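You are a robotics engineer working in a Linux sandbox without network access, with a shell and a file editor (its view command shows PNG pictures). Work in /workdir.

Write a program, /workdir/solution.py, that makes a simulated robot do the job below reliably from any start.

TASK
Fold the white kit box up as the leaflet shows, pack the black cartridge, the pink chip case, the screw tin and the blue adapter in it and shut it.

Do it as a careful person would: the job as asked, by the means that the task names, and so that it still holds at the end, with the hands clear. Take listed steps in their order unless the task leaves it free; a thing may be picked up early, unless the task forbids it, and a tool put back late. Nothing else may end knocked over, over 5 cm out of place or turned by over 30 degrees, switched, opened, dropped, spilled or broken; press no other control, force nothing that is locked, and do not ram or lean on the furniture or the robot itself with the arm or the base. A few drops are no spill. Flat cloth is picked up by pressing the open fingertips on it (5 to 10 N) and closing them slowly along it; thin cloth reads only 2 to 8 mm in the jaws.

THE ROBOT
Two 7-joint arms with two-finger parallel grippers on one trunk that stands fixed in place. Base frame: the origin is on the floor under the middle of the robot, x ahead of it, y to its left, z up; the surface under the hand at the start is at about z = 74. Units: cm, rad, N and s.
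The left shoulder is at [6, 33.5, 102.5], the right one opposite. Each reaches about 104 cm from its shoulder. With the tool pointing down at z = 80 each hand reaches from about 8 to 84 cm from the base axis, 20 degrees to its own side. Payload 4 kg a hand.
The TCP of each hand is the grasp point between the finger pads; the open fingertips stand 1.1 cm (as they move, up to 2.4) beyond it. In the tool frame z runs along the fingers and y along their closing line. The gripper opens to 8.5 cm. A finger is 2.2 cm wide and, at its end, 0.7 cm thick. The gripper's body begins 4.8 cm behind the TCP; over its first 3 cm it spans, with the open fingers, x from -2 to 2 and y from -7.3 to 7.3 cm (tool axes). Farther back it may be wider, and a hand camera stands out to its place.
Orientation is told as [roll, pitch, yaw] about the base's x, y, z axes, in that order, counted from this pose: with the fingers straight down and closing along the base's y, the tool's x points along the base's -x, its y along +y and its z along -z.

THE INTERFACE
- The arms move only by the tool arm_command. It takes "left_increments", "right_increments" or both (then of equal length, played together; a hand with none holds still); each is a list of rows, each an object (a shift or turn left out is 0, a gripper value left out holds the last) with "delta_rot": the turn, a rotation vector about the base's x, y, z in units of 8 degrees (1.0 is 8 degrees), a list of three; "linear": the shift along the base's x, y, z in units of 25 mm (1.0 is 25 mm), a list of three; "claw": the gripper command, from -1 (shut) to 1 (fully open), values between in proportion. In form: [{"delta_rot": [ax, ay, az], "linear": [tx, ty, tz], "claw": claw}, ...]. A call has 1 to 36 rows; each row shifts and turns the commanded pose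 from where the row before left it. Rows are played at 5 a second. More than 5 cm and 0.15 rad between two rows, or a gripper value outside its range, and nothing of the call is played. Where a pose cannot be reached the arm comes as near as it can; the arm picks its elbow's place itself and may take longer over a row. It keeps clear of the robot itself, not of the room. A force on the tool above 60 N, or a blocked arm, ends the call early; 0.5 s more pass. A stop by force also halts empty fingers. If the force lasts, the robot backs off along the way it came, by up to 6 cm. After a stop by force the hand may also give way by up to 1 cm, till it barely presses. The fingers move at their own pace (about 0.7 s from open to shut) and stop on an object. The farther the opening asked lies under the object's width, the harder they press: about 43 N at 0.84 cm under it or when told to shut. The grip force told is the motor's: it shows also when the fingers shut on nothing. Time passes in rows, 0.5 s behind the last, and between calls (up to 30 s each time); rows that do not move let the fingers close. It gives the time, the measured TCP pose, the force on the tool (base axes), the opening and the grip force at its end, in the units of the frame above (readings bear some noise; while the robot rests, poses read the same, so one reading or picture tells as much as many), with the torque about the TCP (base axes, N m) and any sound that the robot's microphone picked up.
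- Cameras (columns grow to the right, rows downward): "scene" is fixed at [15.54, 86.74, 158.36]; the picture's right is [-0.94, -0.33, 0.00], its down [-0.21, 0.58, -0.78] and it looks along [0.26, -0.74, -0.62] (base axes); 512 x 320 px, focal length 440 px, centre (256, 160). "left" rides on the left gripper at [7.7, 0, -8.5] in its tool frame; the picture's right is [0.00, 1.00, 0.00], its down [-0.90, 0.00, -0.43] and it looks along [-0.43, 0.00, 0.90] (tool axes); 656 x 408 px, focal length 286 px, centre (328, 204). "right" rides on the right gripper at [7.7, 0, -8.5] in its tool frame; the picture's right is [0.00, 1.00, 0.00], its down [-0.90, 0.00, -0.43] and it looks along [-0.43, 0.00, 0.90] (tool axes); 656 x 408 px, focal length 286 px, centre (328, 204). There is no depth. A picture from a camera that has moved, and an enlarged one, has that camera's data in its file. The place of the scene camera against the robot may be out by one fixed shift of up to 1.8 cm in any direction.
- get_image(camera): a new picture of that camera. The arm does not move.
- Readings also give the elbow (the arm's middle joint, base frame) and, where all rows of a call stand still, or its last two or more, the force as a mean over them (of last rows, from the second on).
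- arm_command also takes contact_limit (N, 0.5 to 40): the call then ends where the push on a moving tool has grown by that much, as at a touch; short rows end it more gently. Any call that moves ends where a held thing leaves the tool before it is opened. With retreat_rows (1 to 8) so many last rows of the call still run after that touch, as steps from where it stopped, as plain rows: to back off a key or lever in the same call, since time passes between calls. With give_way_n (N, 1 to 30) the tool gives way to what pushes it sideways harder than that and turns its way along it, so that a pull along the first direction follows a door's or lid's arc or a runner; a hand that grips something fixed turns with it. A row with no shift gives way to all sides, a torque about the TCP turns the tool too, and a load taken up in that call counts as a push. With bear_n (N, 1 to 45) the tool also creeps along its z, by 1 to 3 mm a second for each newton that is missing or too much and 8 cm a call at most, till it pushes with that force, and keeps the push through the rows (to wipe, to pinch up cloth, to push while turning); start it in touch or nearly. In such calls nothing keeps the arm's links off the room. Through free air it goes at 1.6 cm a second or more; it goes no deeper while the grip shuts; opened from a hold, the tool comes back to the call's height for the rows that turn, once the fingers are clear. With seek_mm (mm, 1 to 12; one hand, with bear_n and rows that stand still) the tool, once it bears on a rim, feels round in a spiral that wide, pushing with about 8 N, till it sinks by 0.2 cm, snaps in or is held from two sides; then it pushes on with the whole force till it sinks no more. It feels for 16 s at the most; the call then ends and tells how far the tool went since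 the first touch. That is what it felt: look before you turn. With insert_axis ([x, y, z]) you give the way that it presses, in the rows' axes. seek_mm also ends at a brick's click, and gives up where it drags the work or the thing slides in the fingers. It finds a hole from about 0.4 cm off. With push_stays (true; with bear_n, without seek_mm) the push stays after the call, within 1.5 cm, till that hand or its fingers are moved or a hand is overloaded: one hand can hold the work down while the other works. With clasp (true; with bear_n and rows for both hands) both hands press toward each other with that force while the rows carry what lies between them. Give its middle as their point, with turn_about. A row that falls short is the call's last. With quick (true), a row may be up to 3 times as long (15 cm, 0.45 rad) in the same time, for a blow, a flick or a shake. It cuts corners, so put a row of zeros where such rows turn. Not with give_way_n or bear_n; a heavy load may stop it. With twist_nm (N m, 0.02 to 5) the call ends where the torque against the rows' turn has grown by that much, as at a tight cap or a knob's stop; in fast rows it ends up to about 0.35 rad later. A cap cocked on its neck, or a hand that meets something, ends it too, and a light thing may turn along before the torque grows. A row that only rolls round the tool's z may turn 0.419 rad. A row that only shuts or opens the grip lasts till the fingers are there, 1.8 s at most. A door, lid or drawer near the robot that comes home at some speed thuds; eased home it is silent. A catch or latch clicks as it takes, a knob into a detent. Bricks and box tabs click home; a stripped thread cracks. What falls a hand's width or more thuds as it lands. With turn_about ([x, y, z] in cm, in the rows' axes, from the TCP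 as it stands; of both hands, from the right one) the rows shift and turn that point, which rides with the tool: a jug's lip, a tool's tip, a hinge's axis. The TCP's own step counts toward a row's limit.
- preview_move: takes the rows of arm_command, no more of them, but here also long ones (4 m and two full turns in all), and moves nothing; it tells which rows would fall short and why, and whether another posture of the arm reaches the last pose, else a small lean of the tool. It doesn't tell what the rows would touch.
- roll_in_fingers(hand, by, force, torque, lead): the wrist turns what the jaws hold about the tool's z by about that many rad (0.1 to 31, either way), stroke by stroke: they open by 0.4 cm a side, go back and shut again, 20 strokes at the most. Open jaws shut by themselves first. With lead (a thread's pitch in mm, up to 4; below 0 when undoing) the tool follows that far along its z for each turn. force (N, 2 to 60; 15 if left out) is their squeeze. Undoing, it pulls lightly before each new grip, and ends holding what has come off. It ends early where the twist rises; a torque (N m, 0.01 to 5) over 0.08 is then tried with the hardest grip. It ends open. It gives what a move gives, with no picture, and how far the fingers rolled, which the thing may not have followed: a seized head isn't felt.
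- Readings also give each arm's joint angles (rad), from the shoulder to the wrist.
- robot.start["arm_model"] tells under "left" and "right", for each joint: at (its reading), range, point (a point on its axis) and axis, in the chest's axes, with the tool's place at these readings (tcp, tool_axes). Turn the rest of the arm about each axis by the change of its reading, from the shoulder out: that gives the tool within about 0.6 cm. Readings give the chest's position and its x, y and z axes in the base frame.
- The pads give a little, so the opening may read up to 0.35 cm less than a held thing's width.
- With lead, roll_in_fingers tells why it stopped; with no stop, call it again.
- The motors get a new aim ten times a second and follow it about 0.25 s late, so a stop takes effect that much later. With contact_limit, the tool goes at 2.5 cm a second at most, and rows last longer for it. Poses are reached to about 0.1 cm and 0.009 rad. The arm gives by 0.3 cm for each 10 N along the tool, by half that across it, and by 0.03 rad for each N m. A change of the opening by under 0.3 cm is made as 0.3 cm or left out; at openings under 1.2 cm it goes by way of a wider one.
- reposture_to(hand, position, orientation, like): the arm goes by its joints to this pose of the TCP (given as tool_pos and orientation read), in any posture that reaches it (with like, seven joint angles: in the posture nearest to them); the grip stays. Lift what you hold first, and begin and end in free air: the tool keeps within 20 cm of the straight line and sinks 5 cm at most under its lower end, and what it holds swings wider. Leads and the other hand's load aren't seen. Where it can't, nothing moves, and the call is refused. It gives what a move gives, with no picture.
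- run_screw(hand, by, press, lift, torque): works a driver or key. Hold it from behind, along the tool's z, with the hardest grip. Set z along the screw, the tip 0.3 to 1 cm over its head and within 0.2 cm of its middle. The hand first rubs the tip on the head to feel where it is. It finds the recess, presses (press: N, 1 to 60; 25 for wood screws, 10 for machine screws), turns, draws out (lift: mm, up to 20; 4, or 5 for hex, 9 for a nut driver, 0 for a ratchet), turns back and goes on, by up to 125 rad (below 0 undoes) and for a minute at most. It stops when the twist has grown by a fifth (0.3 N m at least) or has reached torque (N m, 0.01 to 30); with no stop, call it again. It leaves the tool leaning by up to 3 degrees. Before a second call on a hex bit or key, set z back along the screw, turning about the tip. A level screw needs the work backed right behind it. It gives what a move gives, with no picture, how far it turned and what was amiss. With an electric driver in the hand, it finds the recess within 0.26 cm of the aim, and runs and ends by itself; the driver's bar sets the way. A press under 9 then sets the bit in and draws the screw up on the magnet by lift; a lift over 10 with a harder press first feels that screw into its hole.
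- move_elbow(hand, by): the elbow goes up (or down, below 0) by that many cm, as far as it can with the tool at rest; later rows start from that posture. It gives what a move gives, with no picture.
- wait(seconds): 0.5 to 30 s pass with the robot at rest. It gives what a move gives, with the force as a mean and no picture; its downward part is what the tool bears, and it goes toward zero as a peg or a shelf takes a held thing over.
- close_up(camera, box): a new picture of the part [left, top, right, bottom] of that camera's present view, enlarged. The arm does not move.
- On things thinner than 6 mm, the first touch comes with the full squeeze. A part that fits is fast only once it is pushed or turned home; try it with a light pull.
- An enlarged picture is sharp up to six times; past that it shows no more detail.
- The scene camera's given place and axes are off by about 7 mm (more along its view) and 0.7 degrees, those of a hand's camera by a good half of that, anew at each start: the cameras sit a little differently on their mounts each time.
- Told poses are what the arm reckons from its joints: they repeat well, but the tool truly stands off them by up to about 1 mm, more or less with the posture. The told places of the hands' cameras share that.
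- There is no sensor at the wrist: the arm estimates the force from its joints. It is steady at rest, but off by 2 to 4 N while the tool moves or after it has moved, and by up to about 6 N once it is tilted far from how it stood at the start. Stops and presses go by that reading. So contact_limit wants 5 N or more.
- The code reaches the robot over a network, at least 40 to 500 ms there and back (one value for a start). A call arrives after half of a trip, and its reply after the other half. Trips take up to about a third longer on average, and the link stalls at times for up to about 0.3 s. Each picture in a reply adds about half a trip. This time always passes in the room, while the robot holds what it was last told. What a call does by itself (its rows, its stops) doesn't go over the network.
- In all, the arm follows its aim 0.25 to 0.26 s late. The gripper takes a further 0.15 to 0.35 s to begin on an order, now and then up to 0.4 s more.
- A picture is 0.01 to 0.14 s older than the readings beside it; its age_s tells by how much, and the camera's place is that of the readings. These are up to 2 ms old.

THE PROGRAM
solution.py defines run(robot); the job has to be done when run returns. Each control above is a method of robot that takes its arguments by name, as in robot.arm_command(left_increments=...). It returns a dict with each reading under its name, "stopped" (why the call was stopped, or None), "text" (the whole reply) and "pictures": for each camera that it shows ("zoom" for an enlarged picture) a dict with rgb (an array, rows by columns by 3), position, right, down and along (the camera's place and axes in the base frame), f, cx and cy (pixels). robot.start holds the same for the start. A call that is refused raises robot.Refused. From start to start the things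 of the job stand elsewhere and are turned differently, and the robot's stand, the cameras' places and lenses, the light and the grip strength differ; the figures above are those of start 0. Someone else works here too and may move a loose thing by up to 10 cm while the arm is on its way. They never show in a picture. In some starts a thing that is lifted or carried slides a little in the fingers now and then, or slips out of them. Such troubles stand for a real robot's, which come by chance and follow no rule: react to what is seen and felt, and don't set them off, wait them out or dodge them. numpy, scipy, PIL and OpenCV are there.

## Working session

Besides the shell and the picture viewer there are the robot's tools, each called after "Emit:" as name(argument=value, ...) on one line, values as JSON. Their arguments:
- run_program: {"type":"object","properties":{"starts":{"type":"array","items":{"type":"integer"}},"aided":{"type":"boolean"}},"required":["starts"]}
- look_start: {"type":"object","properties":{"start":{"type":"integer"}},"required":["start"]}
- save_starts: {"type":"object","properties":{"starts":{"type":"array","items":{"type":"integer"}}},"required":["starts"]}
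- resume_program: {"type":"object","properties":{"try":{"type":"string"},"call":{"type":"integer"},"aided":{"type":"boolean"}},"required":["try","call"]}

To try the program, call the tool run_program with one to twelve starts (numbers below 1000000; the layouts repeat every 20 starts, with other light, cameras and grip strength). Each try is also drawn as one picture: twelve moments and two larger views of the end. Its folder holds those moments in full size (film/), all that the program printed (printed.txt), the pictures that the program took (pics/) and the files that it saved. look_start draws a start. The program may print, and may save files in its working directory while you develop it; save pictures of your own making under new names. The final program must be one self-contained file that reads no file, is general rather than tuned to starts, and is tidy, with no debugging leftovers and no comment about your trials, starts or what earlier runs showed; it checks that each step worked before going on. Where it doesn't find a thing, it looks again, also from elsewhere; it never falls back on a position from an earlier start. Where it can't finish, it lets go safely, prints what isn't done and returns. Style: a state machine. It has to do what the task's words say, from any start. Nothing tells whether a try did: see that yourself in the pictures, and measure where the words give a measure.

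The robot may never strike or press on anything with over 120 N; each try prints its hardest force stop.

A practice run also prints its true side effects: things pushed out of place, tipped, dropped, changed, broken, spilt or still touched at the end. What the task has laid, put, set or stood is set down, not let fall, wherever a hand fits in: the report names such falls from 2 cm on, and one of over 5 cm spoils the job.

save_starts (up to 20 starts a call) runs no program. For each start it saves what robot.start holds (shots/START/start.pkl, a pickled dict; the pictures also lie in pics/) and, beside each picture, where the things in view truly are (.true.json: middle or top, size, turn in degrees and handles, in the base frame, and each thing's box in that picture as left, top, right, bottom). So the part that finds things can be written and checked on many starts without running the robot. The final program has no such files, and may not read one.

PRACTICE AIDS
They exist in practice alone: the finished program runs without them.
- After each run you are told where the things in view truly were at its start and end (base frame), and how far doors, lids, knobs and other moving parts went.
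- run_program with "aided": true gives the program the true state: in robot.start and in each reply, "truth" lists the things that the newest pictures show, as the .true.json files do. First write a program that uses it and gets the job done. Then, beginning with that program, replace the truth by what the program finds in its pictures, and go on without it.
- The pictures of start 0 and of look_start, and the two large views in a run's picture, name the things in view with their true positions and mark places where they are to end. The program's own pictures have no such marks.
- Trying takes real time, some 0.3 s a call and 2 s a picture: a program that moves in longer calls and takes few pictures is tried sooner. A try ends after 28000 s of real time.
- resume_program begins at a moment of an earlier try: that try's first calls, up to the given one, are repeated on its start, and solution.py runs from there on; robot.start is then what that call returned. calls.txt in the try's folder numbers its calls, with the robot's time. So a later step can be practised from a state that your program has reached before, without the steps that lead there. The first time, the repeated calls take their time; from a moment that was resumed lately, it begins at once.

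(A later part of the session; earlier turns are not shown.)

Emit:
run_program(starts=[1,5,8,9,14,7,10,11], aided=true)

```text
start 1: the program ran to its end; ended at 621 s after 324 calls; force stops 0; side effects: none; picture: runs/051_start1/film.png
truly, at the start (base frame, cm): white kit box middle [48.1, 2.3, 74.1], turned -125.0 degrees; black cartridge middle [74.3, 20.2, 74.9], turned 146.0 degrees; white kit box inside top [48.2, 2.2, 74.3], turned -125.0 degrees; pink chip case middle [52.9, 23.6, 75.0], turned -84.0 degrees; screw tin middle [49.2, -18.5, 75.0], turned 178.0 degrees; blue adapter middle [41.7, -22.3, 74.8], turned -99.0 degrees; white kit box right back ear middle [49.8, -12.0, 74.1], turned to 0.0 degrees (shut 90.0, open 0.0); white kit box right lid wing middle [58.0, -16.5, 74.1], turned to 0.0 degrees (shut 90.0, open 0.0); white kit box back wall middle [55.9, -3.2, 74.1], turned to -0.0 degrees (shut 90.0, open 0.0); white kit box right side middle [41.9, -6.6, 74.1], turned to 0.0 degrees (shut 90.0, open 0.0); white kit box lid middle [63.4, -8.3, 74.1], turned to 0.0 degrees (shut 90.0, open 0.0); white kit box left front ear middle [46.2, 16.7, 74.1], turned to -0.0 degrees (shut 90.0, open 0.0); joystick cover middle [54.5, -38.0, 76.3], turned -88.0 degrees; fire button middle [42.5, -34.5, 75.4], turned -90.0 degrees; white kit box lid flap middle [70.5, -13.2, 74.1], turned to 0.0 degrees (shut 90.0, open 0.0); white kit box left side middle [54.2, 11.2, 74.1], turned to 0.0 degrees (shut 90.0, open 0.0)
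truly, at the end (base frame, cm): white kit box inside top [43.8, 10.8, 74.3], turned -161.0 degrees; white kit box wall top middle [41.4, 17.7, 78.5], turned to 83.5 degrees (shut 90.0, open 0.0); white kit box lid middle [43.9, 10.5, 78.3], turned to 92.1 degrees (shut 90.0, open 0.0); white kit box inner wall middle [41.5, 17.3, 76.4], turned to 95.5 degrees (shut 90.0, open 0.0); white kit box lid flap middle [41.6, 17.0, 76.3], turned to 88.1 degrees (shut 90.0, open 0.0); white kit box front wall middle [41.3, 18.0, 76.3], turned to 89.3 degrees (shut 90.0, open 0.0); white kit box back wall middle [46.2, 3.9, 76.3], turned to 89.6 degrees (shut 90.0, open 0.0); white kit box right lid wing middle [36.1, 8.0, 76.6], turned to 92.9 degrees (shut 90.0, open 0.0); white kit box left lid wing middle [51.5, 13.4, 76.6], turned to 92.8 degrees (shut 90.0, open 0.0); white kit box right side middle [35.5, 8.1, 76.3], turned to 89.2 degrees (shut 90.0, open 0.0); white kit box left side middle [51.9, 13.8, 76.3], turned to 89.2 degrees (shut 90.0, open 0.0); fire button middle [42.5, -34.5, 75.4], turned -90.0 degrees
truly, parts that move: white kit box right back ear turns from 90 (shut) to 0 (open) degrees: 0 at the start, -27.9 to 144.7 on the way, 89.5 at the end; white kit box right lid wing turns from 90 (shut) to 0 (open) degrees: 0 at the start, 0 to 164.9 on the way, 92.9 at the end; white kit box back wall turns from 90 (shut) to 0 (open) degrees: -0 at the start, -0.2 to 90.7 on the way, 89.6 at the end; white kit box right side turns from 90 (shut) to 0 (open) degrees: 0 at the start, 0 to 146.5 on the way, 89.2 at the end; white kit box lid turns from 90 (shut) to 0 (open) degrees: 0 at the start, -0.3 to 92.1 on the way, 92.1 at the end; white kit box left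 front ear turns from 90 (shut) to 0 (open) degrees: -0 at the start, -22.2 to 144 on the way, 89.5 at the end; white kit box lid flap turns from 90 (shut) to 0 (open) degrees: 0 at the start, 0 to 107.9 on the way, 88.1 at the end; white kit box left side turns from 90 (shut) to 0 (open) degrees: 0 at the start, 0 to 144.1 on the way, 89.2 at the end
The box is folded, packed and shut.
calls 324 clock 620.8

start 5: the program ran to its end; ended at 648 s after 319 calls; force stops 0; side effects: none; picture: runs/051_start5/film.png
truly, at the start (base frame, cm): white kit box middle [42.6, -6.8, 74.1], turned -79.0 degrees; black cartridge middle [38.6, 26.4, 74.9], turned -78.0 degrees; white kit box inside top [42.8, -6.8, 74.3], turned -79.0 degrees; pink chip case middle [54.4, 14.9, 75.0], turned 83.0 degrees; screw tin middle [51.4, -25.5, 75.0], turned 44.0 degrees; blue adapter middle [44.1, -25.9, 74.8], turned 17.0 degrees; white kit box left back ear middle [49.8, 5.6, 74.1], turned to 0.0 degrees (shut 90.0, open 0.0); white kit box left side middle [40.5, 3.8, 74.1], turned to 0.0 degrees (shut 90.0, open 0.0); white kit box right side middle [44.7, -17.4, 74.1], turned to 0.0 degrees (shut 90.0, open 0.0); white kit box right front ear middle [35.1, -19.3, 74.1], turned to -0.0 degrees (shut 90.0, open 0.0); white kit box right back ear middle [54.0, -15.5, 74.1], turned to 0.0 degrees (shut 90.0, open 0.0); white kit box left lid wing middle [59.2, 6.5, 74.1], turned to 0.0 degrees (shut 90.0, open 0.0); white kit box front wall middle [33.2, -8.7, 74.1], turned to -0.0 degrees (shut 90.0, open 0.0); white kit box left front ear middle [30.9, 1.9, 74.1], turned to -0.0 degrees (shut 90.0, open 0.0); white kit box wall top middle [30.8,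 -9.1, 74.1], turned to -0.0 degrees (shut 90.0, open 0.0); white kit box inner wall middle [28.4, -9.6, 74.1], turned to 0.0 degrees (shut 90.0, open 0.0)
truly, at the end (base frame, cm): white kit box inside top [40.4, -0.8, 74.3], turned -114.0 degrees; white kit box wall top middle [33.8, 2.1, 78.5], turned to 88.1 degrees (shut 90.0, open 0.0); white kit box lid middle [40.8, -1.0, 78.3], turned to 91.8 degrees (shut 90.0, open 0.0); white kit box back wall middle [47.0, -3.8, 76.3], turned to 89.7 degrees (shut 90.0, open 0.0); white kit box lid flap middle [34.5, 1.8, 76.4], turned to 88.3 degrees (shut 90.0, open 0.0); white kit box inner wall middle [34.1, 2.0, 76.4], turned to 91.0 degrees (shut 90.0, open 0.0); white kit box front wall middle [33.5, 2.3, 76.3], turned to 89.3 degrees (shut 90.0, open 0.0); white kit box right lid wing middle [37.2, -8.3, 76.7], turned to 94.5 degrees (shut 90.0, open 0.0); white kit box left lid wing middle [43.9, 6.5, 76.7], turned to 93.7 degrees (shut 90.0, open 0.0); white kit box right side middle [36.7, -8.7, 76.3], turned to 89.2 degrees (shut 90.0, open 0.0); white kit box left side middle [43.8, 7.1, 76.3], turned to 89.2 degrees (shut 90.0, open 0.0); fire button middle [37.5, -39.5, 75.4], turned -90.0 degrees; joystick cover middle [49.5, -43.0, 76.3], turned -88.0 degrees; leaflet middle [89.2, 6.3, 87.3], turned -93.0 degrees
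truly, parts that move: white kit box left back ear turns from 90 (shut) to 0 (open) degrees: 0 at the start, -28.1 to 145.9 on the way, 89.5 at the end; white kit box left side turns from 90 (shut) to 0 (open) degrees: 0 at the start, -0.1 to 146.8 on the way, 89.2 at the end; white kit box right side turns from 90 (shut) to 0 (open) degrees: 0 at the start, 0 to 146.8 on the way, 89.2 at the end; white kit box right front ear turns from 90 (shut) to 0 (open) degrees: -0 at the start, -28.2 to 143.5 on the way, 89.5 at the end; white kit box right back ear turns from 90 (shut) to 0 (open) degrees: 0 at the start, -28.1 to 144.5 on the way, 89.5 at the end; white kit box left lid wing turns from 90 (shut) to 0 (open) degrees: 0 at the start, 0 to 165.1 on the way, 93.7 at the end; white kit box front wall turns from 90 (shut) to 0 (open) degrees: -0 at the start, -0.1 to 90.7 on the way, 89.3 at the end; white kit box left front ear turns from 90 (shut) to 0 (open) degrees: -0 at the start, -28.2 to 144.8 on the way, 89.5 at the end
pack a part: the fingers came down on something beside the black cartridge
The box is folded, packed and shut.
calls 319 clock 648.1

start 8: the program ran to its end; ended at 618 s after 286 calls; force stops 0; side effects: none; picture: runs/051_start8/film.png
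truly, at the start (base frame, cm): white kit box middle [53.6, -8.6, 74.1], turned -110.0 degrees; black cartridge middle [52.4, 17.5, 74.9], turned -164.0 degrees; white kit box inside top [53.8, -8.6, 74.3], turned -110.0 degrees; pink chip case middle [72.5, 21.5, 75.0], turned -19.0 degrees; screw tin middle [62.7, -30.9, 75.0], turned -146.0 degrees; blue adapter middle [46.8, -35.5, 74.8], turned 154.0 degrees; white kit box right side middle [49.9, -18.7, 74.1], turned to 0.0 degrees (shut 90.0, open 0.0); white kit box left front ear middle [48.2, 5.0, 74.1], turned to -0.0 degrees (shut 90.0, open 0.0); white kit box right back ear middle [58.8, -22.0, 74.1], turned to 0.0 degrees (shut 90.0, open 0.0); white kit box right front ear middle [40.7, -15.3, 74.1], turned to -0.0 degrees (shut 90.0, open 0.0); white kit box left side middle [57.4, 1.6, 74.1], turned to 0.0 degrees (shut 90.0, open 0.0); fire button middle [47.5, -44.5, 75.4], turned -90.0 degrees; white kit box back wall middle [62.6, -11.9, 74.1], turned to -0.0 degrees (shut 90.0, open 0.0); white kit box right lid wing middle [68.0, -24.4, 74.1], turned to 0.0 degrees (shut 90.0, open 0.0); white kit box front wall middle [44.7, -5.2, 74.1], turned to -0.0 degrees (shut 90.0, open 0.0); white kit box wall top middle [42.3, -4.4, 74.1], turned to -0.0 degrees (shut 90.0, open 0.0)
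truly, at the end (base frame, cm): white kit box middle [46.6, -16.8, 74.1], turned -20.0 degrees; black cartridge middle [43.0, -18.2, 75.2], turned -20.0 degrees; white kit box inside top [46.6, -16.7, 74.3], turned -20.0 degrees; pink chip case middle [72.5, 21.5, 75.0], turned -19.0 degrees; screw tin middle [62.7, -30.9, 75.0], turned -146.0 degrees; blue adapter middle [46.8, -35.5, 74.8], turned 154.0 degrees; white kit box wall top middle [44.1, -23.5, 78.5], turned to 86.1 degrees (shut 90.0, open 0.0); fire button middle [47.5, -44.5, 75.4], turned -90.0 degrees; white kit box front wall middle [44.0, -23.8, 76.3], turned to 89.3 degrees (shut 90.0, open 0.0); white kit box inner wall middle [44.3, -23.1, 76.4], turned to 92.9 degrees (shut 90.0, open 0.0); fire button middle [47.5, -50.9, 75.4], turned -90.0 degrees; nylon spacer middle [65.7, 46.0, 74.7], turned -90.0 degrees; nylon spacer middle [66.1, 50.3, 74.7], turned -90.0 degrees; nylon spacer middle [66.1, 41.7, 74.7], turned -90.0 degrees; nylon spacer middle [65.7, 54.6, 74.7], turned -90.0 degrees; joystick cover middle [59.5, -48.0, 76.3], turned -88.0 degrees
truly, parts that move: white kit box right side turns from 90 (shut) to 0 (open) degrees: 0 at the start, 0 to 145.6 on the way, 89 at the end; white kit box left front ear turns from 90 (shut) to 0 (open) degrees: -0 at the start, -21.3 to 147.4 on the way, 89.5 at the end; white kit box right back ear turns from 90 (shut) to 0 (open) degrees: 0 at the start, -26.3 to 143.7 on the way, 85.4 at the end; white kit box right front ear turns from 90 (shut) to 0 (open) degrees: -0 at the start, -26.4 to 145.7 on the way, 89.5 at the end; white kit box left side turns from 90 (shut) to 0 (open) degrees: 0 at the start, 0 to 143.7 on the way, 89.7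 at the end; white kit box back wall turns from 90 (shut) to 0 (open) degrees: -0 at the start, -0.1 to 90.6 on the way, 46.5 at the end; white kit box right lid wing turns from 90 (shut) to 0 (open) degrees: 0 at the start, 0 to 171.3 on the way, 97.8 at the end; white kit box front wall turns from 90 (shut) to 0 (open) degrees: -0 at the start, -0.1 to 90.7 on the way, 89.3 at the end
pack a part: a move was refused (row 1 steps farther than a row can; nothing moved)
pack a part: a move was refused (row 1 steps farther than a row can; nothing moved)
pack a part: a move was refused (row 1 steps farther than a row can; nothing moved)
pack a part: a move was refused (row 1 steps farther than a row can; nothing moved)
pack a part: a move was refused (row 1 steps farther than a row can; nothing moved)
pack a part: a move was refused (row 1 steps farther than a row can; nothing moved)
pack a part: a move was refused (row 1 steps farther than a row can; nothing moved)
pack a part: a move was refused (row 1 steps farther than a row can; nothing moved)
pack a part: a move was refused (row 1 steps farther than a row can; nothing moved)
pack a part: a move was refused (row 1 steps farther than a row can; nothing moved)
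pack a part: a move was refused (row 1 steps farther than a row can; nothing moved)
pack a part: a move was refused (row 1 steps farther than a row can; nothing moved)
pack a part: a move was refused (row 1 steps farther than a row can; nothing moved)
pack a part: a move was refused (row 1 steps farther than a row can; nothing moved)
pack a part: a move was refused (row 1 steps farther than a row can; nothing moved)
Not done: gave up at 'pack a part'. The next step would be to pack a part; not packed: pink chip case, screw tin, blue adapter; the lid is not shut.
calls 286 clock 616.0

start 9: the program ran to its end; ended at 695 s after 321 calls; force stops 0; side effects: none; picture: runs/051_start9/film.png
truly, at the start (base frame, cm): white kit box middle [37.9, -13.0, 74.1], turned -102.0 degrees; black cartridge middle [34.7, 15.0, 74.9], turned -150.0 degrees; white kit box inside top [38.0, -13.1, 74.3], turned -102.0 degrees; pink chip case middle [55.5, 3.3, 75.0], turned -135.0 degrees; screw tin middle [51.9, -35.4, 75.0], turned -144.0 degrees; blue adapter middle [29.5, -32.4, 74.8], turned 1.0 degrees; white kit box left side middle [40.2, -2.4, 74.1], turned to 0.0 degrees (shut 90.0, open 0.0); white kit box left front ear middle [30.6, -0.4, 74.1], turned to -0.0 degrees (shut 90.0, open 0.0); joystick cover middle [44.5, -48.0, 76.3], turned -88.0 degrees; white kit box left back ear middle [49.5, -4.5, 74.1], turned to 0.0 degrees (shut 90.0, open 0.0); white kit box front wall middle [28.5, -11.0, 74.1], turned to -0.0 degrees (shut 90.0, open 0.0); white kit box wall top middle [26.1, -10.4, 74.1], turned to -0.0 degrees (shut 90.0, open 0.0); leaflet middle [71.4, -68.0, 87.3], turned -90.0 degrees; white kit box inner wall middle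 [23.7, -9.9, 74.1], turned to 0.0 degrees (shut 90.0, open 0.0); white kit box back wall middle [47.2, -15.1, 74.1], turned to -0.0 degrees (shut 90.0, open 0.0); white kit box left lid wing middle [58.4, -7.5, 74.1], turned to 0.0 degrees (shut 90.0, open 0.0)
truly, at the end (base frame, cm): white kit box inside top [37.7, -5.0, 74.3], turned -117.0 degrees; white kit box wall top middle [31.2, -1.7, 78.5], turned to 86.2 degrees (shut 90.0, open 0.0); white kit box lid middle [38.1, -5.2, 78.2], turned to 93.8 degrees (shut 90.0, open 0.0); white kit box inner wall middle [31.6, -1.8, 76.4], turned to 92.8 degrees (shut 90.0, open 0.0); white kit box front wall middle [30.9, -1.5, 76.3], turned to 89.3 degrees (shut 90.0, open 0.0); white kit box lid flap middle [31.9, -2.0, 76.3], turned to 86.0 degrees (shut 90.0, open 0.0); white kit box back wall middle [44.2, -8.3, 76.3], turned to 88.1 degrees (shut 90.0, open 0.0); white kit box left lid wing middle [41.6, 2.1, 76.6], turned to 94.2 degrees (shut 90.0, open 0.0); white kit box right lid wing middle [34.3, -12.3, 76.6], turned to 93.0 degrees (shut 90.0, open 0.0); white kit box right side middle [33.6, -12.6, 76.3], turned to 89.7 degrees (shut 90.0, open 0.0); white kit box left side middle [41.5, 2.8, 76.3], turned to 89.4 degrees (shut 90.0, open 0.0); leaflet middle [86.7, -17.6, 87.3], turned -94.0 degrees; joystick cover middle [44.5, -48.0, 76.3], turned -88.0 degrees; fire button middle [32.5, -44.5, 75.4], turned -90.0 degrees
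truly, parts that move: white kit box left side turns from 90 (shut) to 0 (open) degrees: 0 at the start, 0 to 146.5 on the way, 89.4 at the end; white kit box left front ear turns from 90 (shut) to 0 (open) degrees: -0 at the start, -27.9 to 144.1 on the way, 89.5 at the end; white kit box left back ear turns from 90 (shut) to 0 (open) degrees: 0 at the start, -27.9 to 146.1 on the way, 89.4 at the end; white kit box front wall turns from 90 (shut) to 0 (open) degrees: -0 at the start, -0.1 to 90.6 on the way, 89.3 at the end; white kit box wall top turns from 90 (shut) to 0 (open) degrees: -0 at the start, -0 to 98.3 on the way, 86.2 at the end; white kit box inner wall turns from 90 (shut) to 0 (open) degrees: 0 at the start, 0 to 106.6 on the way, 92.8 at the end; white kit box back wall turns from 90 (shut) to 0 (open) degrees: -0 at the start, -0.1 to 90.6 on the way, 88.1 at the end; white kit box left lid wing turns from 90 (shut) to 0 (open) degrees: 0 at the start, 0 to 165.7 on the way, 94.2 at the end
pack a part: the left hand could not reach its pose
The box is folded, packed and shut.
calls 321 clock 694.6

start 14: the program ran to its end; ended at 670 s after 344 calls; force stops 0; side effects: none; picture: runs/051_start14/film.png
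truly, at the start (base frame, cm): white kit box middle [51.9, -6.9, 74.1], turned -73.0 degrees; black cartridge middle [68.3, 19.9, 74.9], turned 141.0 degrees; white kit box inside top [52.1, -6.9, 74.3], turned -73.0 degrees; pink chip case middle [42.7, 12.7, 75.0], turned -37.0 degrees; screw tin middle [65.4, -38.7, 75.0], turned 109.0 degrees; blue adapter middle [57.6, -29.5, 74.8], turned -96.0 degrees; white kit box right front ear middle [45.8, -20.2, 74.1], turned to -0.0 degrees (shut 90.0, open 0.0); white kit box right side middle [55.2, -17.2, 74.1], turned to 0.0 degrees (shut 90.0, open 0.0); white kit box front wall middle [42.8, -9.8, 74.1], turned to -0.0 degrees (shut 90.0, open 0.0); white kit box wall top middle [40.4, -10.5, 74.1], turned to -0.0 degrees (shut 90.0, open 0.0); white kit box left side middle [48.7, 3.4, 74.1], turned to 0.0 degrees (shut 90.0, open 0.0); white kit box inner wall middle [38.1, -11.3, 74.1], turned to 0.0 degrees (shut 90.0, open 0.0); white kit box left front ear middle [39.4, 0.4, 74.1], turned to -0.0 degrees (shut 90.0, open 0.0); fire button middle [42.5, -44.5, 75.4], turned -90.0 degrees; white kit box right back ear middle [64.2, -14.4, 74.1], turned to 0.0 degrees (shut 90.0, open 0.0); white kit box left back ear middle [57.8, 6.2, 74.1], turned to 0.0 degrees (shut 90.0, open 0.0)
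truly, at the end (base frame, cm): white kit box inside top [46.2, -18.2, 74.3], turned -30.0 degrees; white kit box wall top middle [42.5, -24.5, 78.5], turned to 82.9 degrees (shut 90.0, open 0.0); white kit box lid middle [46.3, -17.9, 78.4], turned to 90.6 degrees (shut 90.0, open 0.0); white kit box lid flap middle [42.8, -23.9, 76.6], turned to 89.5 degrees (shut 90.0, open 0.0); white kit box back wall middle [49.8, -12.0, 76.3], turned to 89.9 degrees (shut 90.0, open 0.0); white kit box inner wall middle [42.7, -24.1, 76.4], turned to 96.0 degrees (shut 90.0, open 0.0); white kit box front wall middle [42.3, -24.8, 76.3], turned to 89.3 degrees (shut 90.0, open 0.0); white kit box left lid wing middle [39.2, -14.0, 76.8], turned to 91.9 degrees (shut 90.0, open 0.0); white kit box right lid wing middle [53.2, -22.3, 76.8], turned to 91.5 degrees (shut 90.0, open 0.0); white kit box left side middle [38.6, -14.0, 76.3], turned to 89.0 degrees (shut 90.0, open 0.0); white kit box right side middle [53.6, -22.7, 76.3], turned to 89.0 degrees (shut 90.0, open 0.0); joystick cover middle [54.3, -48.2, 76.3], turned -87.0 degrees
truly, parts that move: white kit box right front ear turns from 90 (shut) to 0 (open) degrees: -0 at the start, -23.4 to 145.3 on the way, 89.5 at the end; white kit box right side turns from 90 (shut) to 0 (open) degrees: 0 at the start, 0 to 144.6 on the way, 89 at the end; white kit box front wall turns from 90 (shut) to 0 (open) degrees: -0 at the start, -0.1 to 90.7 on the way, 89.3 at the end; white kit box wall top turns from 90 (shut) to 0 (open) degrees: -0 at the start, -0 to 98.5 on the way, 82.9 at the end; white kit box left side turns from 90 (shut) to 0 (open) degrees: 0 at the start, 0 to 145.2 on the way, 89 at the end; white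 kit box inner wall turns from 90 (shut) to 0 (open) degrees: 0 at the start, 0 to 108.9 on the way, 96 at the end; white kit box left front ear turns from 90 (shut) to 0 (open) degrees: -0 at the start, -25.3 to 149.6 on the way, 89.5 at the end; white kit box right back ear turns from 90 (shut) to 0 (open) degrees: 0 at the start, -23.4 to 144.2 on the way, 89.5 at the end
The box is folded, packed and shut.
calls 344 clock 669.8

start 7: the program ran to its end; ended at 751 s after 369 calls; force stops 1, the hardest at 60 N; side effects: none; picture: runs/051_start7/film.png
truly, at the start (base frame, cm): white kit box middle [53.7, -4.5, 74.1], turned -90.0 degrees; black cartridge middle [60.9, 31.5, 74.9], turned 87.0 degrees; white kit box inside top [53.9, -4.5, 74.3], turned -90.0 degrees; pink chip case middle [83.2, 9.2, 75.0], turned -11.0 degrees; screw tin middle [58.4, -27.1, 75.0], turned -31.0 degrees; blue adapter middle [44.6, -25.2, 74.8], turned -136.0 degrees; white kit box left side middle [53.8, 6.3, 74.1], turned to 0.0 degrees (shut 90.0, open 0.0); white kit box left front ear middle [44.0, 6.3, 74.1], turned to -0.0 degrees (shut 90.0, open 0.0); white kit box left back ear middle [63.3, 6.2, 74.1], turned to 0.0 degrees (shut 90.0, open 0.0); white kit box right front ear middle [43.9, -15.3, 74.1], turned to -0.0 degrees (shut 90.0, open 0.0); fire button middle [47.5, -39.5, 75.4], turned -90.0 degrees; white kit box right side middle [53.7, -15.3, 74.1], turned to 0.0 degrees (shut 90.0, open 0.0); white kit box front wall middle [44.1, -4.5, 74.1], turned to -0.0 degrees (shut 90.0, open 0.0); white kit box wall top middle [41.6, -4.5, 74.1], turned to -0.0 degrees (shut 90.0, open 0.0); white kit box left lid wing middle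 [72.7, 5.2, 74.1], turned to 0.0 degrees (shut 90.0, open 0.0); white kit box back wall middle [63.3, -4.6, 74.1], turned to -0.0 degrees (shut 90.0, open 0.0)
truly, at the end (base frame, cm): white kit box inside top [56.6, 9.4, 74.3], turned 161.0 degrees; white kit box wall top middle [59.0, 16.3, 78.5], turned to 86.3 degrees (shut 90.0, open 0.0); white kit box lid middle [56.5, 9.1, 78.2], turned to 92.9 degrees (shut 90.0, open 0.0); white kit box inner wall middle [58.9, 15.9, 76.4], turned to 92.7 degrees (shut 90.0, open 0.0); white kit box front wall middle [59.1, 16.6, 76.3], turned to 89.3 degrees (shut 90.0, open 0.0); white kit box lid flap middle [58.8, 15.6, 76.2], turned to 87.2 degrees (shut 90.0, open 0.0); white kit box back wall middle [54.2, 2.6, 76.3], turned to 89.4 degrees (shut 90.0, open 0.0); white kit box right lid wing middle [48.9, 12.0, 76.5], turned to 91.7 degrees (shut 90.0, open 0.0); white kit box left lid wing middle [64.2, 6.6, 76.5], turned to 93.1 degrees (shut 90.0, open 0.0); white kit box right side middle [48.5, 12.5, 76.3], turned to 89.4 degrees (shut 90.0, open 0.0); white kit box left side middle [64.9, 6.7, 76.3], turned to 89.4 degrees (shut 90.0, open 0.0)
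truly, parts that move: white kit box left side turns from 90 (shut) to 0 (open) degrees: 0 at the start, 0 to 145.5 on the way, 89.4 at the end; white kit box left front ear turns from 90 (shut) to 0 (open) degrees: -0 at the start, -26.2 to 147.4 on the way, 89.5 at the end; white kit box left back ear turns from 90 (shut) to 0 (open) degrees: 0 at the start, -26.1 to 147.3 on the way, 89.5 at the end; white kit box right front ear turns from 90 (shut) to 0 (open) degrees: -0 at the start, -24 to 147 on the way, 89.5 at the end; white kit box right side turns from 90 (shut) to 0 (open) degrees: 0 at the start, 0 to 144.7 on the way, 89.4 at the end; white kit box front wall turns from 90 (shut) to 0 (open) degrees: -0 at the start, -0 to 90.7 on the way, 89.3 at the end; white kit box wall top turns from 90 (shut) to 0 (open) degrees: -0 at the start, -0 to 98.5 on the way, 86.3 at the end; white kit box left lid wing turns from 90 (shut) to 0 (open) degrees: 0 at the start, 0 to 164.4 on the way, 93.1 at the end
slide the box: the right hand could not reach its pose
pack a part: the left hand could not reach its pose
pack a part: the left hand could not reach its pose
The box is folded, packed and shut.
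calls 369 clock 750.9

start 10: the program ran to its end; ended at 733 s after 325 calls; force stops 0; side effects: none; picture: runs/051_start10/film.png
truly, at the start (base frame, cm): white kit box middle [44.5, -4.0, 74.1], turned -126.0 degrees; black cartridge middle [50.5, 24.6, 74.9], turned -168.0 degrees; white kit box inside top [44.6, -4.1, 74.3], turned -126.0 degrees; pink chip case middle [64.0, 11.9, 75.0], turned -135.0 degrees; screw tin middle [37.0, -34.5, 75.0], turned 103.0 degrees; blue adapter middle [43.1, -26.4, 74.8], turned 90.0 degrees; white kit box left side middle [50.9, 4.8, 74.1], turned to 0.0 degrees (shut 90.0, open 0.0); white kit box right lid wing middle [54.0, -23.0, 74.1], turned to 0.0 degrees (shut 90.0, open 0.0); white kit box right back ear middle [45.8, -18.3, 74.1], turned to 0.0 degrees (shut 90.0, open 0.0); white kit box left front ear middle [42.9, 10.5, 74.1], turned to -0.0 degrees (shut 90.0, open 0.0); white kit box left back ear middle [58.5, -0.9, 74.1], turned to 0.0 degrees (shut 90.0, open 0.0); white kit box lid middle [59.5, -14.9, 74.1], turned to 0.0 degrees (shut 90.0, open 0.0); white kit box back wall middle [52.2, -9.6, 74.1], turned to -0.0 degrees (shut 90.0, open 0.0); white kit box right side middle [38.1, -12.7, 74.1], turned to 0.0 degrees (shut 90.0, open 0.0); white kit box front wall middle [36.7, 1.7, 74.1], turned to -0.0 degrees (shut 90.0, open 0.0); white kit box lid flap middle [66.5, -20.0, 74.1], turned to 0.0 degrees (shut 90.0, open 0.0)
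truly, at the end (base frame, cm): white kit box middle [38.2, -3.8, 74.1], turned -120.0 degrees; white kit box inside top [38.3, -3.8, 74.3], turned -120.0 degrees; white kit box wall top middle [32.0, -0.3, 78.5], turned to 86.9 degrees (shut 90.0, open 0.0); white kit box lid middle [38.7, -4.1, 78.3], turned to 92.6 degrees (shut 90.0, open 0.0); white kit box back wall middle [44.6, -7.4, 76.3], turned to 88.8 degrees (shut 90.0, open 0.0); white kit box lid flap middle [32.6, -0.6, 76.4], turned to 87.3 degrees (shut 90.0, open 0.0); white kit box inner wall middle [32.3, -0.5, 76.4], turned to 92.2 degrees (shut 90.0, open 0.0); white kit box front wall middle [31.7, -0.1, 76.3], turned to 89.3 degrees (shut 90.0, open 0.0); white kit box right lid wing middle [34.5, -10.9, 76.7], turned to 95.0 degrees (shut 90.0, open 0.0); white kit box left lid wing middle [42.5, 3.1, 76.7], turned to 93.2 degrees (shut 90.0, open 0.0); white kit box right side middle [33.9, -11.3, 76.3], turned to 89.2 degrees (shut 90.0, open 0.0); white kit box left side middle [42.4, 3.8, 76.3], turned to 89.2 degrees (shut 90.0, open 0.0); leaflet middle [83.7, -14.0, 87.3], turned -91.0 degrees; joystick cover middle [44.5, -48.0, 76.3], turned -88.0 degrees; fire button middle [32.5, -44.5, 75.4], turned -90.0 degrees
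truly, parts that move: white kit box left side turns from 90 (shut) to 0 (open) degrees: 0 at the start, 0 to 144.1 on the way, 89.2 at the end; white kit box right lid wing turns from 90 (shut) to 0 (open) degrees: 0 at the start, 0 to 166.9 on the way, 95 at the end; white kit box right back ear turns from 90 (shut) to 0 (open) degrees: 0 at the start, -25.6 to 146.7 on the way, 89.4 at the end; white kit box left front ear turns from 90 (shut) to 0 (open) degrees: -0 at the start, -22.1 to 147.7 on the way, 89.5 at the end; white kit box left back ear turns from 90 (shut) to 0 (open) degrees: 0 at the start, -22.1 to 146.6 on the way, 89.4 at the end; white kit box lid turns from 90 (shut) to 0 (open) degrees: 0 at the start, 0 to 92.6 on the way, 92.6 at the end; white kit box back wall turns from 90 (shut) to 0 (open) degrees: -0 at the start, -0.2 to 90.6 on the way, 88.8 at the end; white kit box right side turns from 90 (shut) to 0 (open) degrees: 0 at the start, 0 to 145.3 on the way, 89.2 at the end
The box is folded, packed and shut.
calls 325 clock 733.2

start 11: the program ran to its end; ended at 634 s after 321 calls; force stops 0; side effects: none; picture: runs/051_start11/film.png
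truly, at the start (base frame, cm): white kit box middle [41.9, -1.6, 74.1], turned -90.0 degrees; black cartridge middle [61.0, 20.5, 74.9], turned -152.0 degrees; white kit box inside top [42.0, -1.6, 74.3], turned -90.0 degrees; pink chip case middle [37.5, 18.4, 75.0], turned 159.0 degrees; screw tin middle [25.6, -18.6, 75.0], turned 112.0 degrees; blue adapter middle [39.5, -20.8, 74.8], turned 168.0 degrees; white kit box right back ear middle [51.3, -12.5, 74.1], turned to 0.0 degrees (shut 90.0, open 0.0); white kit box right side middle [41.8, -12.5, 74.1], turned to 0.0 degrees (shut 90.0, open 0.0); white kit box right lid wing middle [60.7, -11.6, 74.1], turned to 0.0 degrees (shut 90.0, open 0.0); joystick cover middle [44.5, -38.0, 76.3], turned -88.0 degrees; white kit box back wall middle [51.4, -1.7, 74.1], turned to -0.0 degrees (shut 90.0, open 0.0); white kit box right front ear middle [32.0, -12.4, 74.1], turned to -0.0 degrees (shut 90.0, open 0.0); white kit box lid middle [60.5, -1.8, 74.1], turned to 0.0 degrees (shut 90.0, open 0.0); fire button middle [32.5, -34.5, 75.4], turned -90.0 degrees; white kit box lid flap middle [69.1, -1.8, 74.1], turned to 0.0 degrees (shut 90.0, open 0.0); white kit box front wall middle [32.3, -1.6, 74.1], turned to -0.0 degrees (shut 90.0, open 0.0)
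truly, at the end (base frame, cm): white kit box inside top [36.5, -1.5, 74.3], turned -112.0 degrees; white kit box wall top middle [29.8, 1.2, 78.5], turned to 86.6 degrees (shut 90.0, open 0.0); white kit box lid middle [36.9, -1.6, 78.2], turned to 92.2 degrees (shut 90.0, open 0.0); white kit box inner wall middle [30.1, 1.1, 76.4], turned to 92.5 degrees (shut 90.0, open 0.0); white kit box back wall middle [43.3, -4.2, 76.3], turned to 89.6 degrees (shut 90.0, open 0.0); white kit box front wall middle [29.5, 1.3, 76.3], turned to 89.3 degrees (shut 90.0, open 0.0); white kit box lid flap middle [30.5, 0.9, 76.3], turned to 87.9 degrees (shut 90.0, open 0.0); white kit box right lid wing middle [33.7, -9.0, 76.6], turned to 94.3 degrees (shut 90.0, open 0.0); white kit box left lid wing middle [39.6, 6.0, 76.6], turned to 93.7 degrees (shut 90.0, open 0.0); white kit box right side middle [33.2, -9.5, 76.3], turned to 89.3 degrees (shut 90.0, open 0.0); white kit box left side middle [39.6, 6.7, 76.3], turned to 89.3 degrees (shut 90.0, open 0.0); joystick cover middle [44.5, -38.0, 76.3], turned -88.0 degrees; fire button middle [32.5, -34.5, 75.4], turned -90.0 degrees; leaflet middle [82.9, -0.8, 87.3], turned -91.0 degrees
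truly, parts that move: white kit box right back ear turns from 90 (shut) to 0 (open) degrees: 0 at the start, -28.1 to 147.2 on the way, 89.5 at the end; white kit box right side turns from 90 (shut) to 0 (open) degrees: 0 at the start, 0 to 146.7 on the way, 89.3 at the end; white kit box right lid wing turns from 90 (shut) to 0 (open) degrees: 0 at the start, 0 to 166.6 on the way, 94.3 at the end; white kit box back wall turns from 90 (shut) to 0 (open) degrees: -0 at the start, -0.2 to 90.7 on the way, 89.6 at the end; white kit box right front ear turns from 90 (shut) to 0 (open) degrees: -0 at the start, -28.2 to 144.1 on the way, 89.5 at the end; white kit box lid turns from 90 (shut) to 0 (open) degrees: 0 at the start, -0.1 to 92.2 on the way, 92.2 at the end; white kit box lid flap turns from 90 (shut) to 0 (open) degrees: 0 at the start, 0 to 106.5 on the way, 87.9 at the end; white kit box front wall turns from 90 (shut) to 0 (open) degrees: -0 at the start, -0.1 to 90.7 on the way, 89.3 at the end
The box is folded, packed and shut.
calls 321 clock 634.1
```

```bash
cd /workdir; for s in 8 7 9 5; do echo "--- $s"; grep -n "^==\|^!!" runs/051_start$s/log.txt | cut -c1-110 | tr '\n' ';' | cut -c1-1500; echo; done; grep -n -B6 -m1 "^!!" runs/051_start8/log.txt | cut -c1-250
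```

```text
--- 8
1:== survey None #0 t=0;9:== fold a side left #15 t=26;22:== fold a side right #32 t=71;35:== slide the box [ 53.9  -8.7 -14. ] #49 t=114;42:== fold ears right #59 t=138;54:== fold ears left #75 t=178;66:== roll the front wall None #91 t=216;95:== slide the box [ 45.9 -16.6  70. ] #124 t=297;103:== fold a wing left #135 t=329;116:== fold a wing right #152 t=373;129:== fold the flap None #169 t=414;143:== raise the lid None #187 t=458;159:== pack a part black cartridge #206 t=512;174:== pack a part pink chip case #225 t=563;176:!!  a move was refused (row 1 steps farther than a row can; nothing moved);177:== recover pink chip case #227 t=567;178:== pack a part pink chip case #229 t=567;180:!!  a move was refused (row 1 steps farther than a row can; nothing moved);181:== recover pink chip case #231 t=571;182:== pack a part pink chip case #233 t=571;184:!!  a move was refused (row 1 steps farther than a row can; nothing moved);185:== recover pink chip case #235 t=574;186:== pack a part pink chip case #237 t=574;188:!!  a move was refused (row 1 steps farther than a row can; nothing moved);189:== recover pink chip case #239 t=577;190:== pack a part pink chip case #241 t=577;192:!!  a move was refused (row 1 steps farther than a row can; nothing moved);193:== recover pink chip case #243 t=580;194:== pack a part pink chip case #245 t=580;196:!!  a move was refused (row 1 steps farther than a row can; nothing moved);197:== recover pink chip case #247 t=584;198:== pack a part pink ch

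--- 7
1:== survey None #0 t=0;9:== fold a side left #15 t=20;22:== fold a side right #32 t=56;35:== slide the box [ 55.3  -6.5 -14. ] #49 t=92;42:== fold ears right #59 t=113;54:== fold ears left #75 t=146;66:== roll the front wall None #91 t=178;95:== slide the box [ 47.4  15.4 -70. ] #124 t=246;100:!!  the right hand could not reach its pose;101:== recover [ 47.4  15.4 -70. ] #130 t=268;104:== slide the box [  55.8    9.4 -109. ] #134 t=271;113:== fold a wing left #146 t=298;126:== fold a wing left #163 t=336;139:== fold a wing right #180 t=368;152:== fold a wing right #197 t=402;165:== fold the flap None #214 t=435;179:== raise the lid None #232 t=472;195:== pack a part black cartridge #251 t=517;210:== move a part aside pink chip case #269 t=547;221:== pack a part pink chip case #282 t=570;234:== pack a part screw tin #299 t=598;248:== pack a part blue adapter #317 t=638;252:!!  the left hand could not reach its pose;253:== recover blue adapter #320 t=655;254:== pack a part blue adapter #322 t=655;257:!!  the left hand could not reach its pose;258:== recover blue adapter #324 t=659;259:== pack a part blue adapter #326 t=659;273:== shut the lid None #344 t=695;

--- 9
1:== survey None #0 t=0;10:== fold a side left #16 t=32;23:== fold a side right #33 t=71;36:== slide the box [ 42.5  -8.8 -27. ] #50 t=108;43:== fold ears right #60 t=130;55:== fold ears left #76 t=166;67:== roll the front wall None #92 t=201;96:== slide the box [ 36.6  -4.8 -27. ] #125 t=273;103:== fold a wing left #135 t=295;117:== fold a wing right #153 t=337;130:== fold the flap None #170 t=373;144:== raise the lid None #188 t=412;160:== pack a part black cartridge #207 t=462;174:== move a part aside pink chip case #225 t=498;186:== pack a part pink chip case #239 t=525;200:== pack a part screw tin #257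 t=561;213:== pack a part blue adapter #274 t=592;217:!!  the left hand could not reach its pose;218:== recover blue adapter #277 t=606;219:== pack a part blue adapter #279 t=606;232:== shut the lid None #296 t=635;

--- 5
1:== survey None #0 t=0;8:== move a part aside blue adapter #14 t=20;19:== fold a side left #27 t=40;32:== fold a side right #44 t=78;45:== fold ears right #61 t=114;57:== fold ears left #77 t=146;69:== roll the front wall None #93 t=178;108:== slide the box [ 39.9  -1.1 -24. ] #136 t=269;115:== fold a wing left #146 t=291;128:== fold a wing right #163 t=330;141:== fold the flap None #180 t=366;155:== raise the lid None #198 t=404;171:== pack a part black cartridge #217 t=452;177:!!  the fingers came down on something beside the black cartridge;178:== recover black cartridge #223 t=463;180:== pack a part black cartridge #226 t=466;193:== pack a part pink chip case #243 t=492;206:== pack a part screw tin #260 t=528;219:== pack a part blue adapter #277 t=562;232:== shut the lid None #294 t=591;

170-#221 R[-2.6 2.9 1.17|1 0 7|w4.61 21N]  black(43.0 -18.2 1.2 y69)
171-#222 R[-2.6 2.9 0.82|1 1 1|w5.4 0N] 
172-#223 R[-2.7 3.0 3.68|1 0 0|w5.4 0N] 
173-#224 R[-2.7 3.0 22.20|1 1 0|w5.4 0N|j7 173] 
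174-== pack a part pink chip case #225 t=563
175-#226 L[62.4 16.6 22.04|2 0 -1|w3.49 0N|j7 -48] R[-17.4 -2.3 22.10|1 -0 1|w5.4 0N|j7 176]    ! ['right hand out of reach, approached as far as the arm can: row 4 (row 4: joint 6, 7 at its end (1 is at the shoulder); short by 0.7 cm and 0.0 rad)']
176:!!  a move was refused (row 1 steps farther than a row can; nothing moved)
```

```bash
cd /workdir && grep -B7 -A5 "^!!" runs/051_start7/log.txt | cut -c1-330; echo; grep -n "60 N\|stopped" runs/051_start7/log.txt | cut -c1-300; echo ---9; grep -B5 -A3 "^!!" runs/051_start9/log.txt | cut -c1-330; echo ---5;  grep -B5 -A3 "^!!" runs/051_start5/log.txt | cut -c1-330
```

```text
#121 L[-6.8 0.0 8.02|1 1 -0] R[5.6 0.3 0.53|9 3 22] 
#122 L[-6.7 0.0 11.92|-0 1 0|j7 130] R[4.6 -0.2 11.95|1 1 -1|j7 -42]  box(54.9 -6.6 0.1 y-14)
== slide the box [ 47.4  15.4 -70. ] #124 t=246
#125 L[-13.5 29.3 11.92|-0 2 1|j7 153] R[-7.0 -0.1 12.06|0 -0 -1|w3.81 0N|j7 12] 
#128 R[-7.0 -0.1 2.73|2 1 0|w3.81 0N] 
#129 R[-7.0 -0.1 2.73|1 1 -0|w0.99 5N] 
#130 R[-11.6 20.2 3.73|4 -1 -2|w0.97 5N]  box(51.2 9.4 0.9 y-67 t3)   ! ['right hand out of reach, approached as far as the arm can: row 28 (row 28: the arm would meet the other arm; short by 0.8 cm and 0.035 rad)', 'stopped in row 29 (right hand): the force on the tool passed its limit at 60 N (the readings are from after the s
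!!  the right hand could not reach its pose
== recover [ 47.4  15.4 -70. ] #130 t=268
#131 R[-11.6 20.3 4.03|3 -2 0|w3.04 0N]  box(51.3 9.4 0.2 y-67)
#132 R[-11.8 20.3 12.27|0 -1 -0|w3.04 0N|j7 -44] 
== slide the box [  55.8    9.4 -109. ] #134 t=271
#135 L[-22.7 7.8 12.43|-1 2 1|w3.81 0N|j7 -12] R[26.6 -14.4 12.31|-0 1 0|w3.04 0N|j7 -17] 
--
#314 R[3.4 3.2 0.71|0 1 0|w5.28 0N] 
#315 R[3.3 3.2 3.61|-0 0 0|w5.28 0N] 
#316 R[3.4 3.2 22.11|-1 -0 -0|w5.28 0N|j7 23] 
== pack a part blue adapter #317 t=638
#318 L[-21.2 -16.1 21.95|-1 1 0|w5.48 0N|j7 96] R[60.8 20.9 22.09|0 0 0|w5.28 0N|j7 74] 
#319 L[34.9 -0.1 21.85|-1 -1 -0|w5.48 0N|j7 169] R[60.8 20.9 22.10|0 -0 0|w5.28 0N|j7 74]    ! ['left hand out of reach, approached as far as the arm can: row 30 (row 30: joint 4 at its end (1 is at the shoulder); short by 1.7 cm and 0.0 rad)']
#320 L[35.1 -0.1 21.88|-1 -0 1|w5.48 0N|j7 169]    ! ['left hand out of reach, approached as far as the arm can: row 1 (row 1: joint 4 at its end (1 is at the shoulder); short by 1.3 cm and 0.0 rad)']
!!  the left hand could not reach its pose
== recover blue adapter #320 t=655
== pack a part blue adapter #322 t=655
#323 L[35.3 -0.2 21.92|-1 -0 0|w5.48 0N|j7 169] R[61.0 20.8 22.05|0 0 0|w5.28 0N|j7 74]    ! ['left hand out of reach, approached as far as the arm can: row 1 (row 1: joint 4 at its end (1 is at the shoulder); short by 1.1 cm and 0.017 rad)']
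#324 L[35.4 -0.2 21.89|-2 1 0|w5.48 0N|j7 169]    ! ['left hand out of reach, approached as far as the arm can: row 1 (row 1: joint 4 at its end (1 is at the shoulder); short by 1.0 cm and 0.017 rad)']
!!  the left hand could not reach its pose
== recover blue adapter #324 t=659
== pack a part blue adapter #326 t=659
#327 L[35.4 -0.1 21.87|-2 1 1|w5.48 0N|j7 169] R[61.0 20.8 22.05|1 -0 -0|w5.28 0N|j7 74]    ! ['left hand out of reach, approached as far as the arm can: row 1 (row 1: joint 4 at its end (1 is at the shoulder); short by 0.9 cm and 0.017 rad)']
#328 L[36.4 0.2 6.95|-2 0 1|w5.48 0N] 
#330 L[36.3 0.3 3.81|-2 0 1|w5.48 0N] 

99:#130 R[-11.6 20.2 3.73|4 -1 -2|w0.97 5N]  box(51.2 9.4 0.9 y-67 t3)   ! ['right hand out of reach, approached as far as the arm can: row 28 (row 28: the arm would meet the other arm; short by 0.8 cm and 0.035 rad)', 'stopped in row 29 (right hand): the force on the tool passed its limit at 60 N (
---9
#273 R[3.8 3.1 22.09|1 -0 -0|w5.25 0N|j7 99] 
== pack a part blue adapter #274 t=592
#275 L[-5.8 3.4 22.04|1 2 0|w5.5 0N|j7 22] R[31.2 -48.7 22.03|1 -1 -0|w5.25 0N|j7 175] 
#276 L[5.5 -26.9 21.96|0 2 1|w5.5 0N|j7 18] R[31.2 -48.7 22.03|1 -2 -1|w5.25 0N|j7 175]    ! ['left hand out of reach, approached as far as the arm can: row 8 (row 8: joint 4 at its end (1 is at the shoulder); short by 0.9 cm and 0.0 rad)']
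#277 L[5.5 -27.1 21.95|0 2 1|w5.5 0N|j7 18]    ! ['left hand out of reach, approached as far as the arm can: row 1 (row 1: joint 4 at its end (1 is at the shoulder); short by 0.9 cm and 0.0 rad)']
!!  the left hand could not reach its pose
== recover blue adapter #277 t=606
== pack a part blue adapter #279 t=606
#280 L[5.5 -27.3 21.93|1 2 1|w5.5 0N|j7 19] R[31.2 -48.7 22.06|1 -1 -1|w5.25 0N|j7 175]    ! ['left hand out of reach, approached as far as the arm can: row 1 (row 1: joint 4 at its end (1 is at the shoulder); short by 0.7 cm and 0.0 rad)']
---5
#218 L[-12.8 0.3 22.03|2 0 1|j7 116] R[17.7 0.3 21.93|-1 -2 0|j7 -46] 
#219 L[-13.1 24.3 22.04|1 1 0|w6.8 0N|j7 119] R[26.8 -20.4 21.94|1 -2 -0|j7 -28]  br=86
#220 L[-13.2 24.3 7.06|1 1 0|w6.8 0N]  bl=86
#222 L[-13.1 24.3 3.84|1 1 0|w6.8 0N]  black(40.5 31.3 0.9 y14)
#223 L[-13.1 24.3 1.76|1 1 1|w6.85 0N]    ! ["stopped in row 7 (left hand): the force on the tool changed by as much as was asked; the commanded pose now lies on the row's line, as far along as the tool got"]
!!  the fingers came down on something beside the black cartridge
== recover black cartridge #223 t=463
#224 L[-13.1 24.3 21.99|0 0 -1|w6.8 0N|j7 120] 
== pack a part black cartridge #226 t=466
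```

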